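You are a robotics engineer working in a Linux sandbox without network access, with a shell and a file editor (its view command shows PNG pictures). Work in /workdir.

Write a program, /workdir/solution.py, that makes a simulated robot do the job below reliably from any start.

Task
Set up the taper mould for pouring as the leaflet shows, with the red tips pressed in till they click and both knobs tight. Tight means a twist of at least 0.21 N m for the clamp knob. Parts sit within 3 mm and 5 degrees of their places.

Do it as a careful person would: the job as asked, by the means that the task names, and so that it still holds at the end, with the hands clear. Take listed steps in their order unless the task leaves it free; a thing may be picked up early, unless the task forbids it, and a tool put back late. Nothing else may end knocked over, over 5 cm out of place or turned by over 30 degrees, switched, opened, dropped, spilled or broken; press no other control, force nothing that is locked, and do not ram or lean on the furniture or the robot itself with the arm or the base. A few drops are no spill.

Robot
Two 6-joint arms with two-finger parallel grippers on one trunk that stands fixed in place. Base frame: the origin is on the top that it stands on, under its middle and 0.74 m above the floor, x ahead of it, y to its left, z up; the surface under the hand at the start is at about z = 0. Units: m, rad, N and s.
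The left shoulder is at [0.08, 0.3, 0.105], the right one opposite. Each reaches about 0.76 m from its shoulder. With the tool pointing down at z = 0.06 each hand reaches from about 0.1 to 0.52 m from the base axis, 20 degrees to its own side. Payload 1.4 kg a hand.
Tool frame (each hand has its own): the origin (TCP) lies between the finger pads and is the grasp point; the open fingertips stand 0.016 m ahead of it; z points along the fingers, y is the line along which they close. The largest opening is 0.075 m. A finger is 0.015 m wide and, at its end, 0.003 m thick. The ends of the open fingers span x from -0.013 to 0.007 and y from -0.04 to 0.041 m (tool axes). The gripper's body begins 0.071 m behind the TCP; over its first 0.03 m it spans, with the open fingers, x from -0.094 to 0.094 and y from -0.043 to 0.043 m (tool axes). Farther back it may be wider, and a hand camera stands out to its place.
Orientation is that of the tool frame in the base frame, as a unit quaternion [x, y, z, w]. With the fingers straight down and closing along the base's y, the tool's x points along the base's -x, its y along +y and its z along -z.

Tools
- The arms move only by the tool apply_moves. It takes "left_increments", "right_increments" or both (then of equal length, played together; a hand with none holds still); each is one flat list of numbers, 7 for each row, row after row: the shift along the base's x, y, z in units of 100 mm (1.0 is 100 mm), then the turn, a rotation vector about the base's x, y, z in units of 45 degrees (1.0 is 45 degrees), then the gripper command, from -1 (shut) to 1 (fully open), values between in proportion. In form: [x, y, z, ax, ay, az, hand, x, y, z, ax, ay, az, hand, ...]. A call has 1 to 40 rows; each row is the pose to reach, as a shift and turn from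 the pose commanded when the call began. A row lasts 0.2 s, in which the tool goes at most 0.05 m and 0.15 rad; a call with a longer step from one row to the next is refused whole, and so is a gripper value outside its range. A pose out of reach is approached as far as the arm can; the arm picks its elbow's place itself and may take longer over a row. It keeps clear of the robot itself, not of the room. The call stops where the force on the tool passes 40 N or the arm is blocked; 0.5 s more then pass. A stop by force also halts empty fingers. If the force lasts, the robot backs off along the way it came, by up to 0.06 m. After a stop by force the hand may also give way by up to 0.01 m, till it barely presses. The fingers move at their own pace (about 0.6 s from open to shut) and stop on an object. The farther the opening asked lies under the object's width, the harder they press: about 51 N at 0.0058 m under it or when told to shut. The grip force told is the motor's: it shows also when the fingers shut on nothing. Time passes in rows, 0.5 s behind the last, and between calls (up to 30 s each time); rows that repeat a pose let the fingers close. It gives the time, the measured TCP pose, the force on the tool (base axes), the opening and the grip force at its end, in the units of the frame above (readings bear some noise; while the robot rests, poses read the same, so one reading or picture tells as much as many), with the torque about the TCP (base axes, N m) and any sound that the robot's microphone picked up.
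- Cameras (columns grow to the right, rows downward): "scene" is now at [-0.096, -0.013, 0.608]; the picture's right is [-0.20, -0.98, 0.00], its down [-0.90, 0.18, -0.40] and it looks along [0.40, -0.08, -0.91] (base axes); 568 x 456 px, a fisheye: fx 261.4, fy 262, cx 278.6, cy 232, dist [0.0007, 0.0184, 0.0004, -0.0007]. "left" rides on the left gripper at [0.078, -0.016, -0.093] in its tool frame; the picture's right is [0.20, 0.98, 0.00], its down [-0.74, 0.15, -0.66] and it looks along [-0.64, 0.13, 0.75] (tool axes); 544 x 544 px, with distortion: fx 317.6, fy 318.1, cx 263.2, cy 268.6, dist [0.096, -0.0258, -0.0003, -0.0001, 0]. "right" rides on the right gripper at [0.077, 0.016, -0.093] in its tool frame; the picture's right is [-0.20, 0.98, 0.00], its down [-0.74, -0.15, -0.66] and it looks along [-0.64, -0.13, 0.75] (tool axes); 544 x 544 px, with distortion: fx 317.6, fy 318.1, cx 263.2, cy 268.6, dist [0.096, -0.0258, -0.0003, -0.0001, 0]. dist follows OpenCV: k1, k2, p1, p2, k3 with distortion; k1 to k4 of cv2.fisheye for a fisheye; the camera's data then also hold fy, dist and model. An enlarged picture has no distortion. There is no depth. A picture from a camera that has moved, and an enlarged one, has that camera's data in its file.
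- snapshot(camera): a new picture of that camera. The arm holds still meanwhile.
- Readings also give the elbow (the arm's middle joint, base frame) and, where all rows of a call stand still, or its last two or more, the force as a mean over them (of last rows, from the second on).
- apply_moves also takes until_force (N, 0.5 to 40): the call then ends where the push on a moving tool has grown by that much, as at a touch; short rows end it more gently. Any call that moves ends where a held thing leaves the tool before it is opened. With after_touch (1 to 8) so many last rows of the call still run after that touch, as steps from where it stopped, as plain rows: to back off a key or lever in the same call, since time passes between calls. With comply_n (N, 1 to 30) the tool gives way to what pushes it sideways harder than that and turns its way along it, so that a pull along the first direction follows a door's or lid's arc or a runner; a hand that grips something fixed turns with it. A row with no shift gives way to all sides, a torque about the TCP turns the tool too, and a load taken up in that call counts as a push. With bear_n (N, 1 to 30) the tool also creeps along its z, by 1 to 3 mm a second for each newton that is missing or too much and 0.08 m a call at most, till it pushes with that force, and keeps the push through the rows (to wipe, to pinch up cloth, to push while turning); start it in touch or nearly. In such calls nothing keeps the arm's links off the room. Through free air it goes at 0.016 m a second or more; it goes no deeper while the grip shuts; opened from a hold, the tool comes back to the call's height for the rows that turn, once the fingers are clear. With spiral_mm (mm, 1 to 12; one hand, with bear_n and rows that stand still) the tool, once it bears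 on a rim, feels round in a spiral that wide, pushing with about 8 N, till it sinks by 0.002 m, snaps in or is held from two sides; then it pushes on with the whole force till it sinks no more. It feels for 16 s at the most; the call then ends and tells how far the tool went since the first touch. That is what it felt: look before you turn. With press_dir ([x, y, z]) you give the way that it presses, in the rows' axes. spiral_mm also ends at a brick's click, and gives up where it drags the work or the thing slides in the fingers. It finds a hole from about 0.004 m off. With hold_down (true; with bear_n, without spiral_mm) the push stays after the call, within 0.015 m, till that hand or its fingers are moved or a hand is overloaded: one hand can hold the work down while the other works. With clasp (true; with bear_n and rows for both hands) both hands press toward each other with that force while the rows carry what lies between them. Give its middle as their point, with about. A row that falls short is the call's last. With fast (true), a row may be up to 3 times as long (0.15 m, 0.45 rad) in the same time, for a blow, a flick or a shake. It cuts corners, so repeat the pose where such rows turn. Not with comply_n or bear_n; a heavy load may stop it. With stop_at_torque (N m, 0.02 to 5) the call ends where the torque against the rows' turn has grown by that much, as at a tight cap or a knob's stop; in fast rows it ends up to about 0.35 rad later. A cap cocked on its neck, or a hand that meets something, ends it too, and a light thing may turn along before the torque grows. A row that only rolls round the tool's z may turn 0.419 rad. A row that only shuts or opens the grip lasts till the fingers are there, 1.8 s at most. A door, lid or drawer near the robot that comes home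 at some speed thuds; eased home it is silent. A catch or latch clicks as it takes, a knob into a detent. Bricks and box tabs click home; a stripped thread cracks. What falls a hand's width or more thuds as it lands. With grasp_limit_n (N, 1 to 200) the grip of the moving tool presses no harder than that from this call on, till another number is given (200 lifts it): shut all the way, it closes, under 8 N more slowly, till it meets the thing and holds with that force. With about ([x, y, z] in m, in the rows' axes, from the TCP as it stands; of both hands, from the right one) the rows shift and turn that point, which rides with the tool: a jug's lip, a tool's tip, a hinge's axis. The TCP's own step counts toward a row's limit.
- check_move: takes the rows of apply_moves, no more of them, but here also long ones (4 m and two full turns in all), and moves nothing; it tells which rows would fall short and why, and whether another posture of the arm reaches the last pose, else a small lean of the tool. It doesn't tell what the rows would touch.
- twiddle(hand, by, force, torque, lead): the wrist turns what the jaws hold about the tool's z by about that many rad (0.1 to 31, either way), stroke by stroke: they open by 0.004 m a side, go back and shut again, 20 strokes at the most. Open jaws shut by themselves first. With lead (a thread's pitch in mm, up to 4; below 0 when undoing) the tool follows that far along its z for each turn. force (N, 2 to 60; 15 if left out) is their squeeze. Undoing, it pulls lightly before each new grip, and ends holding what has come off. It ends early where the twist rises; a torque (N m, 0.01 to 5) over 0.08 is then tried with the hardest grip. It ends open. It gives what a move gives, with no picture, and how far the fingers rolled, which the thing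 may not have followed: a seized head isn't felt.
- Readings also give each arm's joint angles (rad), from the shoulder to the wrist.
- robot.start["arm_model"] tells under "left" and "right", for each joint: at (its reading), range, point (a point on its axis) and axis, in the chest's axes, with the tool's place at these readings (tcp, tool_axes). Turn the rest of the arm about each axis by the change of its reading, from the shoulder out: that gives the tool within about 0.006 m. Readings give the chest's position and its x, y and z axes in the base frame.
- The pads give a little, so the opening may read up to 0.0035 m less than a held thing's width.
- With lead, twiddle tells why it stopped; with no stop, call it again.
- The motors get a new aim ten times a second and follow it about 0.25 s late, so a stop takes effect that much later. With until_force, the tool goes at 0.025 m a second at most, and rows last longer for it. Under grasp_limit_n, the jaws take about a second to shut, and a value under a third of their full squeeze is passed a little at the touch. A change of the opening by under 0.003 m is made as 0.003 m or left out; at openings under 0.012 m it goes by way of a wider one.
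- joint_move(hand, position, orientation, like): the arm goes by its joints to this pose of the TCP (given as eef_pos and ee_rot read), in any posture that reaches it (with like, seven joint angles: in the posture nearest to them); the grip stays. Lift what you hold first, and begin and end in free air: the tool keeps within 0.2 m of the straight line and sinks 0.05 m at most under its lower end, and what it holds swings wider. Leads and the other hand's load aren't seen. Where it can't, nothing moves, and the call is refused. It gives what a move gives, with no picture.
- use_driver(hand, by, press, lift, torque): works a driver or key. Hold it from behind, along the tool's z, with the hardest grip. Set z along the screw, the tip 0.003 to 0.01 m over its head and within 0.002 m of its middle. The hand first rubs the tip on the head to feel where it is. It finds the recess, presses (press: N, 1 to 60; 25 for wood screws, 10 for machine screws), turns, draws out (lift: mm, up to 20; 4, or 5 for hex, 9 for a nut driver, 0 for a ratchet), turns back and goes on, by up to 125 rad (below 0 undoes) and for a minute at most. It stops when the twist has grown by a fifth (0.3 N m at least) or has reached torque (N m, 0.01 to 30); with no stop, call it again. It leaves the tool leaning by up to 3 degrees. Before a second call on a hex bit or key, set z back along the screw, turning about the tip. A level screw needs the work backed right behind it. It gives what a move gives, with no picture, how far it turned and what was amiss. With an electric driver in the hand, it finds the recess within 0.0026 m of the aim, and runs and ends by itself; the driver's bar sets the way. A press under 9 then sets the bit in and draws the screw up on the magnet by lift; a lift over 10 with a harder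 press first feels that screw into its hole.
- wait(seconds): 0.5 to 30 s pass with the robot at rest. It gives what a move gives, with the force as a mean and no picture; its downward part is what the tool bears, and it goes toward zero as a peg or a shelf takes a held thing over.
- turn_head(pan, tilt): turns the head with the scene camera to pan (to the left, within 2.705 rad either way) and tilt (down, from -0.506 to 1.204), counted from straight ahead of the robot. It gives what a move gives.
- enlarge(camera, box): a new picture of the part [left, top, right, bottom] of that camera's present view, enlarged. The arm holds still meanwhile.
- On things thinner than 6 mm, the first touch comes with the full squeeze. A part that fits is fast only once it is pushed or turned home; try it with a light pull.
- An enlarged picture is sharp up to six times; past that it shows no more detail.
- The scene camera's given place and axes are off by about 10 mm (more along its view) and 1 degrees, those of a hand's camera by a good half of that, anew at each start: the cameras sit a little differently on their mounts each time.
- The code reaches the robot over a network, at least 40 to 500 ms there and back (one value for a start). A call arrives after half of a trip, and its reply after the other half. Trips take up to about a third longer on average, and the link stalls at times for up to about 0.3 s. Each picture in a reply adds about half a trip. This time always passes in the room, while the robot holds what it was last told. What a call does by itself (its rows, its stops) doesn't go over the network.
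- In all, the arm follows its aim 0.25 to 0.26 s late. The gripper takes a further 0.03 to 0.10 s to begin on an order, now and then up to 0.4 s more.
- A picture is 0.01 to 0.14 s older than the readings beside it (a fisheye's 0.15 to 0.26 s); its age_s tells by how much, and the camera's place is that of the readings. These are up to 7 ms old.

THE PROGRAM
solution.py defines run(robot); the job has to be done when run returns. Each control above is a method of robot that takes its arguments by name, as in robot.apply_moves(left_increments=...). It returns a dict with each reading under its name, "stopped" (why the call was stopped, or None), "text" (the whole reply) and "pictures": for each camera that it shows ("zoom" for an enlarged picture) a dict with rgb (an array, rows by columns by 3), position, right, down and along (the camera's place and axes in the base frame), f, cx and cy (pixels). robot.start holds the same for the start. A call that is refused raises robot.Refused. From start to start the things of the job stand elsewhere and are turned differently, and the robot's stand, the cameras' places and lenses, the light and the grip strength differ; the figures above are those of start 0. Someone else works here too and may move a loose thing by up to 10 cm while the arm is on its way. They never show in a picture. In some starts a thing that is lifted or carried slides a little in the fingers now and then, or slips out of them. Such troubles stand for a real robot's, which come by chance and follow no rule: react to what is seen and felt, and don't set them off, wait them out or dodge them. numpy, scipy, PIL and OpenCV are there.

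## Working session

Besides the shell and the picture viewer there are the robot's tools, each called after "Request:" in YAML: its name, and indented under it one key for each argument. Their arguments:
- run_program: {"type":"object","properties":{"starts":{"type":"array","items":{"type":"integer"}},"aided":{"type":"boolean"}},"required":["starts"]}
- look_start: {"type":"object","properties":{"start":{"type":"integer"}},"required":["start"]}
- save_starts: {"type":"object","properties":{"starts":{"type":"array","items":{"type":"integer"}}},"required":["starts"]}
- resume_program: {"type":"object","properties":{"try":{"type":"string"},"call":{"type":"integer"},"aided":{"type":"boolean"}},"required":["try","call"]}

Start 0 reads:
time: 0.0
left_eef_pos: [0.3971, 0.2955, 0.1136]
left_ee_rot: [-0.001, 1.0, -0.004, -0.008]
left_ft_force: [0.2, 0.7, 0.3]
left_moment: [-0.01, -0.02, 0.0]
left_finger_gap: 0.075
left_grip_force: 0.0
left_joint angles: [0.009, 0.442, 0.0, 1.332, 1.384, 1.564, 0.01]
left_elbow: [0.193, 0.299, 0.344]
right_eef_pos: [0.396, -0.2957, 0.12]
right_ee_rot: [0.001, 1.0, 0.003, -0.017]
right_ft_force: [-0.6, -0.1, 1.0]
right_moment: [0.0, -0.01, 0.02]
right_finger_gap: 0.075
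right_grip_force: 0.1
right_joint angles: [0.009, 0.457, 0.0, 1.286, 1.433, 1.564, 0.01]
right_elbow: [0.197, -0.299, 0.342]
chest position: [-0.0001, 0.0, 0.1049]
chest axes: [[1.0, 0.0, 0.0], [0.0, 1.0, 0.0], [0.0, 0.0, 1.0]]
head pan, tilt: [-0.201, 1.154]
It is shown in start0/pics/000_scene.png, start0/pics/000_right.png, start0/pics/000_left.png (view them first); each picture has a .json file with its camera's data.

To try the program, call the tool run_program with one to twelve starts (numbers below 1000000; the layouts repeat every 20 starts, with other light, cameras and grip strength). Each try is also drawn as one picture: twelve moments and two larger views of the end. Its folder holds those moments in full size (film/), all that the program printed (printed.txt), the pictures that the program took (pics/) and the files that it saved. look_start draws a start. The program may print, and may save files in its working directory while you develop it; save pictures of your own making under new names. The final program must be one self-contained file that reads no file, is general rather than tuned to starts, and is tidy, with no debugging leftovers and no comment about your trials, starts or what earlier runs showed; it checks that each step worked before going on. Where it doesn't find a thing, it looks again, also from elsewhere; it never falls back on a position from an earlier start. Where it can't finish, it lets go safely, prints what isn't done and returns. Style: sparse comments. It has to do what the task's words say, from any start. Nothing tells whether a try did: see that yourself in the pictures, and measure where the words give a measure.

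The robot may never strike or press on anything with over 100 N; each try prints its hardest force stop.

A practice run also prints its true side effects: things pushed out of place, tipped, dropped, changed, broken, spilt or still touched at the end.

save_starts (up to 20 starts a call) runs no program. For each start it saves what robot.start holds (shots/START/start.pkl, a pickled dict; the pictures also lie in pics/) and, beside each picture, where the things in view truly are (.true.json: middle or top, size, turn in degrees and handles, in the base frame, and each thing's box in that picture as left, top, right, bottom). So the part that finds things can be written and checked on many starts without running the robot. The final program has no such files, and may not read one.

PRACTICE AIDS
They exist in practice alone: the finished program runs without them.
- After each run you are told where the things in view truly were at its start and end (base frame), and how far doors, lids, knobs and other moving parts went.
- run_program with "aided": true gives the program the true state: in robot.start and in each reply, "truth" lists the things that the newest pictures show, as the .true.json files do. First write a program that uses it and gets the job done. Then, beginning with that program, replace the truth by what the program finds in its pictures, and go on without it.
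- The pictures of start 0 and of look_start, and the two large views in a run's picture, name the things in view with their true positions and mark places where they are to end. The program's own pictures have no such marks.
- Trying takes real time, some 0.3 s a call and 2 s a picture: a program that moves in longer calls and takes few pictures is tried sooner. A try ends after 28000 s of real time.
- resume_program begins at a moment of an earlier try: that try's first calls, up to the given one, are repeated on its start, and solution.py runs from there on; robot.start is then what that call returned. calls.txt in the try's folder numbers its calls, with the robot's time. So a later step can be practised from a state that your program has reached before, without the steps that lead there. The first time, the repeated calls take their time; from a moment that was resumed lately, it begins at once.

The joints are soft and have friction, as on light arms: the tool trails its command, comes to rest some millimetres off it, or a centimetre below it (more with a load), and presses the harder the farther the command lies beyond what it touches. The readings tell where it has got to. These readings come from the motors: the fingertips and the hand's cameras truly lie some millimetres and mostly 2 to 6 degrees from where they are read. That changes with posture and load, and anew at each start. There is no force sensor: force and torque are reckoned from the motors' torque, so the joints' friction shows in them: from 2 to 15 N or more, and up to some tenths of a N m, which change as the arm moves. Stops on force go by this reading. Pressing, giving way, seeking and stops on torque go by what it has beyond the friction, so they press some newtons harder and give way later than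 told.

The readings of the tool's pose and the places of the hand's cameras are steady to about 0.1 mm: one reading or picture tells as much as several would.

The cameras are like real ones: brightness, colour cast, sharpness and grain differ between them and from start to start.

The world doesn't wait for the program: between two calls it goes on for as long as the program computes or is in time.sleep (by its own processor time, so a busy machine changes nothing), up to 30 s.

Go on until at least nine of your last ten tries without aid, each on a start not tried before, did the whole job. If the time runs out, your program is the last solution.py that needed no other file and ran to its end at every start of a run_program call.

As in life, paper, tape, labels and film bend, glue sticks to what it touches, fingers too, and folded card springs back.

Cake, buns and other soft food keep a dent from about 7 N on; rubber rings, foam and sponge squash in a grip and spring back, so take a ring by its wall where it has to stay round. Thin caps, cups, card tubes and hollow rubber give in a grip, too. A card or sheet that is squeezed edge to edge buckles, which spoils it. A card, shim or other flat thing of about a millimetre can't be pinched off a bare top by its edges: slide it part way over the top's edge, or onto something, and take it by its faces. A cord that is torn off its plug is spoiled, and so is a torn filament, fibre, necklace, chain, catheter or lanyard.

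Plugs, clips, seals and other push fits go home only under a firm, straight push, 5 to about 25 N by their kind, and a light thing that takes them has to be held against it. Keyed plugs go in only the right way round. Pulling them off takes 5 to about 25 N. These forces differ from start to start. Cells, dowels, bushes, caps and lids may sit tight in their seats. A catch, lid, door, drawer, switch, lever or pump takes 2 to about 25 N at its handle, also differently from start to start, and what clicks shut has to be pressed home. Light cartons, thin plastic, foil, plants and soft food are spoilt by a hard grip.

```bash
cd /workdir; ls -laR . | head -50; cat start0/pics/*.json; nproc; python3 -c "import cv2, numpy, scipy; print(cv2.__version__, numpy.__version__, scipy.__version__)"
```

```text
.:
total 16
drwxr-xr-x  4 agent agent 4096 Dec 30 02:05 .
drwxr-xr-x 22 root  root  4096 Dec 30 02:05 ..
drwxr-xr-x  2 agent agent 4096 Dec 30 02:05 pics
drwxr-xr-x  3 agent agent 4096 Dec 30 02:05 start0

./pics:
total 8
drwxr-xr-x 2 agent agent 4096 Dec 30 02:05 .
drwxr-xr-x 4 agent agent 4096 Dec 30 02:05 ..

./start0:
total 12
drwxr-xr-x 3 agent agent 4096 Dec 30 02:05 .
drwxr-xr-x 4 agent agent 4096 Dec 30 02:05 ..
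drwxr-xr-x 2 agent agent 4096 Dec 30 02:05 pics

./start0/pics:
total 1180
drwxr-xr-x 2 agent agent   4096 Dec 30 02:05 .
drwxr-xr-x 3 agent agent   4096 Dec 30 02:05 ..
-rw-r--r-- 1 agent agent    277 Jan  1  1970 000_left.json
-rw-r--r-- 1 agent agent 358814 Jan  1  1970 000_left.png
-rw-r--r-- 1 agent agent    280 Jan  1  1970 000_right.json
-rw-r--r-- 1 agent agent 404656 Jan  1  1970 000_right.png
-rw-r--r-- 1 agent agent    273 Jan  1  1970 000_scene.json
-rw-r--r-- 1 agent agent 421215 Jan  1  1970 000_scene.png
{"position": [0.3217, 0.2784, 0.2083], "right": [-0.2045, 0.9788, -0.0039], "down": [0.7485, 0.159, 0.6439], "along": [0.6308, 0.1287, -0.7652], "f": 317.6, "cx": 263.2, "cy": 268.6, "fy": 318.1, "dist": [0.096, -0.0258, -0.0003, -0.0001, 0], "model": "radial", "age_s": 0.026}{"position": [0.3222, -0.2799, 0.2164], "right": [0.2053, 0.9787, -0.0004], "down": [0.7606, -0.1594, 0.6294], "along": [0.6159, -0.1296, -0.7771], "f": 317.6, "cx": 263.2, "cy": 268.6, "fy": 318.1, "dist": [0.096, -0.0258, -0.0003, -0.0001, 0], "model": "radial", "age_s": 0.037}{"position": [-0.096, -0.013, 0.608], "right": [-0.1996, -0.9799, 0.0], "down": [-0.896, 0.1825, -0.4048], "along": [0.3967, -0.0808, -0.9144], "f": 261.4, "cx": 278.6, "cy": 232.0, "fy": 262.0, "dist": [0.0007, 0.0184, 0.0004, -0.0007], "model": "fisheye", "age_s": 0.175}2
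4.12.0 2.3.5 1.16.1
```

View /workdir/start0/pics/000_scene.png

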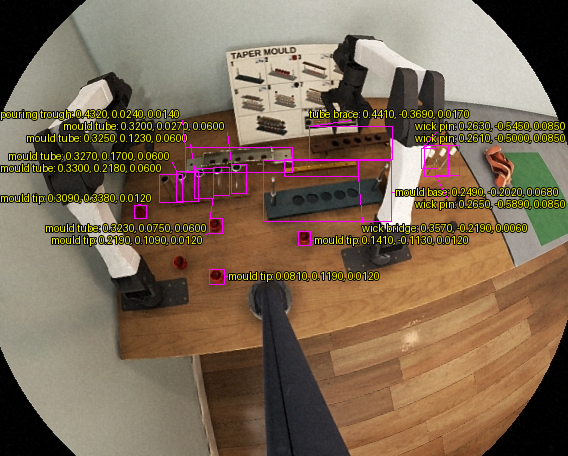

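View /workdir/start0/pics/000_right.png

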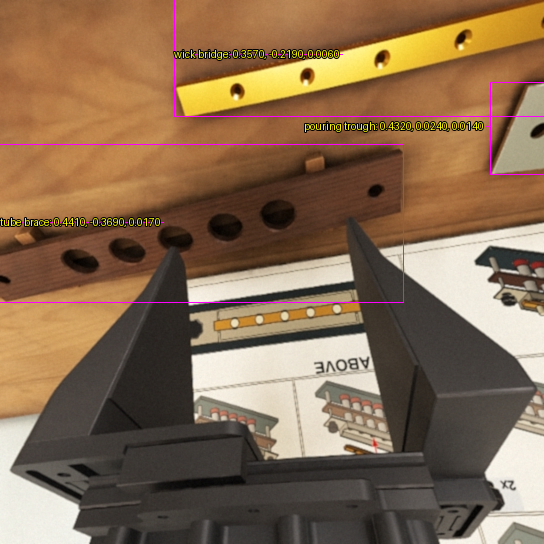

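View /workdir/start0/pics/000_left.png

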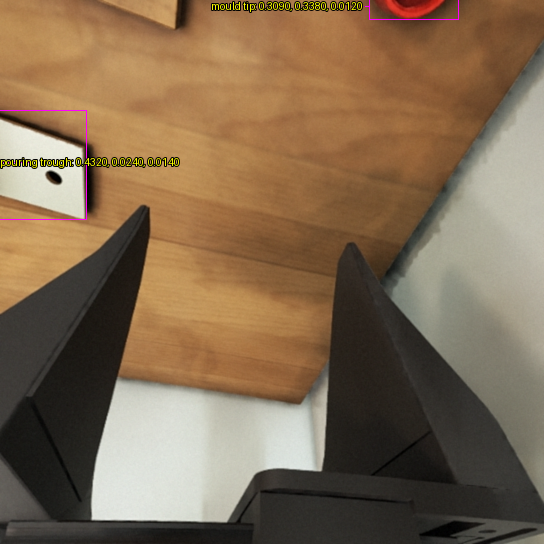

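Request:
save_starts:
  starts: [0,1,2,3,4,5,6,7,8,9,10,11,12,13,14,15,16,17,18,19]

```text
shots/0: start.pkl, pics/000_scene.true.json, pics/000_right.true.json, pics/000_left.true.json
shots/1: start.pkl, pics/000_scene.true.json, pics/000_right.true.json, pics/000_left.true.json
shots/2: start.pkl, pics/000_scene.true.json, pics/000_right.true.json, pics/000_left.true.json
shots/3: start.pkl, pics/000_scene.true.json, pics/000_right.true.json, pics/000_left.true.json
shots/4: start.pkl, pics/000_scene.true.json, pics/000_right.true.json, pics/000_left.true.json
shots/5: start.pkl, pics/000_scene.true.json, pics/000_right.true.json, pics/000_left.true.json
shots/6: start.pkl, pics/000_scene.true.json, pics/000_right.true.json, pics/000_left.true.json
shots/7: start.pkl, pics/000_scene.true.json, pics/000_right.true.json, pics/000_left.true.json
shots/8: start.pkl, pics/000_scene.true.json, pics/000_right.true.json, pics/000_left.true.json
shots/9: start.pkl, pics/000_scene.true.json, pics/000_right.true.json, pics/000_left.true.json
shots/10: start.pkl, pics/000_scene.true.json, pics/000_right.true.json, pics/000_left.true.json
shots/11: start.pkl, pics/000_scene.true.json, pics/000_right.true.json, pics/000_left.true.json
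shots/12: start.pkl, pics/000_scene.true.json, pics/000_right.true.json, pics/000_left.true.json
shots/13: start.pkl, pics/000_scene.true.json, pics/000_right.true.json, pics/000_left.true.json
shots/14: start.pkl, pics/000_scene.true.json, pics/000_right.true.json, pics/000_left.true.json
shots/15: start.pkl, pics/000_scene.true.json, pics/000_right.true.json, pics/000_left.true.json
shots/16: start.pkl, pics/000_scene.true.json, pics/000_right.true.json, pics/000_left.true.json
shots/17: start.pkl, pics/000_scene.true.json, pics/000_right.true.json, pics/000_left.true.json
shots/18: start.pkl, pics/000_scene.true.json, pics/000_right.true.json, pics/000_left.true.json
shots/19: start.pkl, pics/000_scene.true.json, pics/000_right.true.json, pics/000_left.true.json
```

```bash
cd /workdir; cat > solution.py <<'E'
import numpy as np
from PIL import Image
def run(robot):
    print(robot.start.keys())
    for k,v in robot.start.items():
        if k not in('pictures',): print(k, v)
    for i,b in enumerate([[220,35,350,150],[225,40,290,100],[280,40,345,100],[225,85,290,150],[280,85,345,150],[250,140,400,240],[140,130,300,240],[400,120,500,200],[110,190,330,300]]):
        r=robot.enlarge(camera='scene',box=b)
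        p=r['pictures']['zoom']
        print({k:(v if k!='rgb' else v.shape) for k,v in p.items()})
    print(r['text'])
E
```

```text
(no output)
```

Request:
run_program:
  starts: [0]
  aided: true

```text
start 0: the program ran to its end; ended at 1 s after 9 calls; force stops 0; side effects: none; picture: runs/002_start0/film.png
truly, at the start (base frame, m): mould base middle [0.249, -0.202, 0.068], turned -90.0 degrees; mould tube middle [0.33, 0.218, 0.06], turned -93.0 degrees; mould tube middle [0.327, 0.17, 0.06], turned -93.0 degrees; mould tube middle [0.325, 0.123, 0.06], turned -93.0 degrees; wick pin middle [0.261, -0.5, 0.085], turned -87.0 degrees; mould tube middle [0.323, 0.075, 0.06], turned -93.0 degrees; wick pin middle [0.263, -0.545, 0.085], turned -87.0 degrees; mould tube middle [0.32, 0.027, 0.06], turned -93.0 degrees; wick pin middle [0.265, -0.589, 0.085], turned -87.0 degrees; tube brace middle [0.441, -0.369, 0.017], turned -86.0 degrees; pouring trough middle [0.432, 0.024, 0.014], turned -96.0 degrees; wick bridge middle [0.357, -0.219, 0.006], turned -91.0 degrees; mould tip middle [0.309, 0.338, 0.012], turned 142.0 degrees; mould tip middle [0.219, 0.109, 0.012], turned -159.0 degrees; mould tip middle [0.081, 0.119, 0.012], turned -46.0 degrees; mould tip middle [0.141, -0.113, 0.012], turned 107.0 degrees
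truly, at the end (base frame, m): mould base middle [0.249, -0.202, 0.068], turned -90.0 degrees; mould tube middle [0.33, 0.218, 0.06], turned -93.0 degrees; mould tube middle [0.327, 0.17, 0.06], turned -93.0 degrees; mould tube middle [0.325, 0.123, 0.06], turned -93.0 degrees; wick pin middle [0.261, -0.5, 0.085], turned -87.0 degrees; mould tube middle [0.323, 0.075, 0.06], turned -93.0 degrees; wick pin middle [0.263, -0.545, 0.085], turned -87.0 degrees; mould tube middle [0.32, 0.027, 0.06], turned -93.0 degrees; wick pin middle [0.265, -0.589, 0.085], turned -87.0 degrees; tube brace middle [0.441, -0.369, 0.017], turned -86.0 degrees; pouring trough middle [0.432, 0.024, 0.014], turned -96.0 degrees; wick bridge middle [0.357, -0.219, 0.006], turned -91.0 degrees; mould tip middle [0.309, 0.338, 0.012], turned 142.0 degrees; mould tip middle [0.219, 0.109, 0.012], turned -159.0 degrees; mould tip middle [0.081, 0.119, 0.012], turned -46.0 degrees; mould tip middle [0.141, -0.113, 0.012], turned 107.0 degrees
 False, False], 'tcp': [0.396, -0.2957, 0.0151], 'tool_axes': [[-0.9994, 0.0024, 0.0347], [0.0026, 1.0, 0.0063], [-0.0347, 0.0064, -0.9994]]}}
{'position': array([-0.096, -0.013,  0.608]), 'right': array([-0.1996, -0.9799,  0.    ]), 'down': array([-0.896 ,  0.1825, -0.4048]), 'along': array([ 0.3967, -0.0808, -0.9144]), 'f': 897.8, 'cx': 254.5, 'cy': 858.4, 'age_s': 0.158, 'rgb': (568, 568, 3)}
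{'position': array([-0.096, -0.013,  0.608]), 'right': array([-0.1996, -0.9799,  0.    ]), 'down': array([-0.896 ,  0.1825, -0.4048]), 'along': array([ 0.3967, -0.0808, -0.9144]), 'f': 1587.8, 'cx': 443.3, 'cy': 1442.3, 'age_s': 0.161, 'rgb': (568, 568, 3)}
{'position': array([-0.096, -0.013,  0.608]), 'right': array([-0.1996, -0.9799,  0.    ]), 'down': array([-0.896 ,  0.1825, -0.4048]), 'along': array([ 0.3967, -0.0808, -0.9144]), 'f': 1549.7, 'cx': 33.1, 'cy': 1420.6, 'age_s': 0.175, 'rgb': (568, 568, 3)}
{'position': array([-0.096, -0.013,  0.608]), 'right': array([-0.1996, -0.9799,  0.    ]), 'down': array([-0.896 ,  0.1825, -0.4048]), 'along': array([ 0.3967, -0.0808, -0.9144]), 'f': 1812.4, 'cx': 450.8, 'cy': 1154.3, 'age_s': 0.155, 'rgb': (568, 568, 3)}
{'position': array([-0.096, -0.013,  0.608]), 'right': array([-0.1996, -0.9799,  0.    ]), 'down': array([-0.896 ,  0.1825, -0.4048]), 'along': array([ 0.3967, -0.0808, -0.9144]), 'f': 1782.0, 'cx': 19.8, 'cy': 1144.5, 'age_s': 0.158, 'rgb': (568, 568, 3)}
{'position': array([-0.096, -0.013,  0.608]), 'right': array([-0.1996, -0.9799,  0.    ]), 'down': array([-0.896 ,  0.1825, -0.4048]), 'along': array([ 0.3967, -0.0808, -0.9144]), 'f': 890.3, 'cx': 101.8, 'cy': 445.3, 'age_s': 0.172, 'rgb': (568, 568, 3)}
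{'position': array([-0.096, -0.013,  0.608]), 'right': array([-0.1996, -0.9799,  0.    ]), 'down': array([-0.896 ,  0.1825, -0.4048]), 'along': array([ 0.3967, -0.0808, -0.9144]), 'f': 804.8, 'cx': 498.4, 'cy': 453.4, 'age_s': 0.185, 'rgb': (568, 568, 3)}
{'position': array([-0.096, -0.013,  0.608]), 'right': array([-0.1996, -0.9799,  0.    ]), 'down': array([-0.896 ,  0.1825, -0.4048]), 'along': array([ 0.3967, -0.0808, -0.9144]), 'f': 803.1, 'cx': -404.2, 'cy': 582.1, 'age_s': 0.175, 'rgb': (568, 568, 3)}
{'position': array([-0.096, -0.013,  0.608]), 'right': array([-0.1996, -0.9799,  0.    ]), 'down': array([-0.896 ,  0.1825, -0.4048]), 'along': array([ 0.3967, -0.0808, -0.9144]), 'f': 583.9, 'cx': 448.9, 'cy': 248.4, 'age_s': 0.178, 'rgb': (568, 568, 3)}
2.23 times; it has an f, cx and cy of its own
```

```bash
cd /workdir; ls -R runs; cat runs/002_start0/printed.txt | cut -c1-3000 | head -40; cat shots/0/pics/000_scene.true.json
```

```text
runs:
002_start0

runs/002_start0:
calls.txt
film
film.png
pics
printed.txt
solution.py

runs/002_start0/film:
00_0s.png
01_0s.png
02_0s.png
03_0s.png
04_0s.png
05_0s.png
06_1s.png
07_1s.png
08_1s.png
09_1s.png
10_1s.png
11_1s.png

runs/002_start0/pics:
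000_left.json
000_left.png
000_right.json
000_right.png
000_scene.json
000_scene.png
001_zoom.json
001_zoom.png
002_zoom.json
002_zoom.png
003_zoom.json
003_zoom.png
004_zoom.json
004_zoom.png
005_zoom.json
005_zoom.png
006_zoom.json
006_zoom.png
007_zoom.json
007_zoom.png
008_zoom.json
008_zoom.png
009_zoom.json
009_zoom.png
dict_keys(['stopped', 'text', 'time', 'left_eef_pos', 'left_ee_rot', 'left_ft_force', 'left_moment', 'left_finger_gap', 'left_grip_force', 'left_joint angles', 'left_elbow', 'right_eef_pos', 'right_ee_rot', 'right_ft_force', 'right_moment', 'right_finger_gap', 'right_grip_force', 'right_joint angles', 'right_elbow', 'chest position', 'chest axes', 'head pan, tilt', 'truth', 'pictures', 'arm_model'])
stopped None
text time: 0.0
left_eef_pos: [0.3971, 0.2955, 0.1136]
left_ee_rot: [-0.001, 1.0, -0.004, -0.008]
left_ft_force: [0.2, 0.7, 0.3]
left_moment: [-0.01, -0.02, 0.0]
left_finger_gap: 0.075
left_grip_force: 0.0
left_joint angles: [0.009, 0.442, 0.0, 1.332, 1.384, 1.564, 0.01]
left_elbow: [0.193, 0.299, 0.344]
right_eef_pos: [0.396, -0.2957, 0.12]
right_ee_rot: [0.001, 1.0, 0.003, -0.017]
right_ft_force: [-0.6, -0.1, 1.0]
right_moment: [0.0, -0.01, 0.02]
right_finger_gap: 0.075
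right_grip_force: 0.1
right_joint angles: [0.009, 0.457, 0.0, 1.286, 1.433, 1.564, 0.01]
right_elbow: [0.197, -0.299, 0.342]
chest position: [-0.0001, 0.0, 0.1049]
chest axes: [[1.0, 0.0, 0.0], [0.0, 1.0, 0.0], [0.0, 0.0, 1.0]]
head pan, tilt: [-0.201, 1.154]
time 0.0
left_eef_pos [0.3971, 0.2955, 0.1136]
left_ee_rot [-0.001, 1.0, -0.004, -0.008]
left_ft_force [0.2, 0.7, 0.3]
left_moment [-0.01, -0.02, 0.0]
left_finger_gap 0.075
left_grip_force 0.0
left_joint angles [0.009, 0.442, 0.0, 1.332, 1.384, 1.564, 0.01]
left_elbow [0.193, 0.299, 0.344]
right_eef_pos [0.396, -0.2957, 0.12]
right_ee_rot [0.001, 1.0, 0.003, -0.017]
right_ft_force [-0.6, -0.1, 1.0]
right_moment [0.0, -0.01, 0.02]
right_finger_gap 0.075
right_grip_force 0.1
right_joint angles [0.009, 0.457, 0.0, 1.286, 1.433, 1.564, 0.01]
right_elbow [0.197, -0.299, 0.342]
chest position [-0.0001, 0.0, 0.1049]
{"time_s": 0.0, "things": [{"name": "mould base", "centre": [0.249, -0.202, 0.068], "size": [0.34, 0.08, 0.135], "yaw": -90.0, "tilt": 0, "foot_top_z": [0.0, 0.135], "box": [263, 160, 391, 221]}, {"name": "mould tube", "centre": [0.33, 0.218, 0.06], "size": [0.024, 0.024, 0.1], "yaw": -93.0, "tilt": 0, "foot_top_z": [0.01, 0.11], "box": [159, 174, 182, 202]}, {"name": "mould tube", "centre": [0.327, 0.17, 0.06], "size": [0.024, 0.024, 0.1], "yaw": -93.0, "tilt": 0, "foot_top_z": [0.01, 0.11], "box": [176, 171, 198, 201]}, {"name": "mould tube", "centre": [0.325, 0.123, 0.06], "size": [0.024, 0.024, 0.1], "yaw": -93.0, "tilt": 0, "foot_top_z": [0.01, 0.11], "box": [194, 168, 213, 198]}, {"name": "wick pin", "centre": [0.261, -0.5, 0.085], "size": [0.014, 0.014, 0.154], "yaw": -87.0, "tilt": 1, "foot_top_z": [0.008, 0.162], "box": [421, 148, 437, 168]}, {"name": "mould tube", "centre": [0.323, 0.075, 0.06], "size":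 [0.024, 0.024, 0.1], "yaw": -93.0, "tilt": 0, "foot_top_z": [0.01, 0.11], "box": [213, 167, 229, 195]}, {"name": "wick pin", "centre": [0.263, -0.545, 0.085], "size": [0.014, 0.014, 0.154], "yaw": -87.0, "tilt": 1, "foot_top_z": [0.008, 0.162], "box": [424, 145, 448, 176]}, {"name": "mould tube", "centre": [0.32, 0.027, 0.06], "size": [0.024, 0.024, 0.1], "yaw": -93.0, "tilt": 0, "foot_top_z": [0.01, 0.11], "box": [231, 164, 246, 193]}, {"name": "wick pin", "centre": [0.265, -0.589, 0.085], "size": [0.014, 0.014, 0.154], "yaw": -87.0, "tilt": 1, "foot_top_z": [0.008, 0.162], "box": [435, 145, 459, 175]}, {"name": "tube brace", "centre": [0.441, -0.369, 0.017], "size": [0.33, 0.044, 0.009], "yaw": -86.0, "tilt": 0, "foot_top_z": [0.012, 0.021], "box": [309, 126, 392, 159]}, {"name": "pouring trough", "centre": [0.432, 0.024, 0.014], "size": [0.33, 0.052, 0.028], "yaw": -96.0, "tilt": 0, "foot_top_z": [0.0, 0.028], "box": [185, 147, 292, 172]}, {"name": "wick bridge", "centre": [0.357, -0.219, 0.006], "size": [0.228, 0.016, 0.012], "yaw": -91.0, "tilt": 0, "foot_top_z": [0.0, 0.012], "box": [284, 159, 358, 176]}, {"name": "mould tip", "centre": [0.309, 0.338, 0.012], "size": [0.031, 0.031, 0.024], "yaw": 142.0, "tilt": 0, "foot_top_z": [0.0, 0.024], "box": [134, 205, 146, 218]}, {"name": "mould tip", "centre": [0.219, 0.109, 0.012], "size": [0.031, 0.031, 0.024], "yaw": -159.0, "tilt": 0, "foot_top_z": [0.0, 0.024], "box": [209, 218, 222, 233]}, {"name": "mould tip", "centre": [0.081, 0.119, 0.012], "size": [0.031, 0.031, 0.024], "yaw": -46.0, "tilt": 0, "foot_top_z": [0.0, 0.024], "box": [209, 269, 224, 284]}, {"name": "mould tip", "centre": [0.141, -0.113, 0.012], "size": [0.031, 0.031, 0.024], "yaw": 107.0, "tilt": 0, "foot_top_z": [0.0, 0.024], "box": [298, 231, 310,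 245]}]}
```

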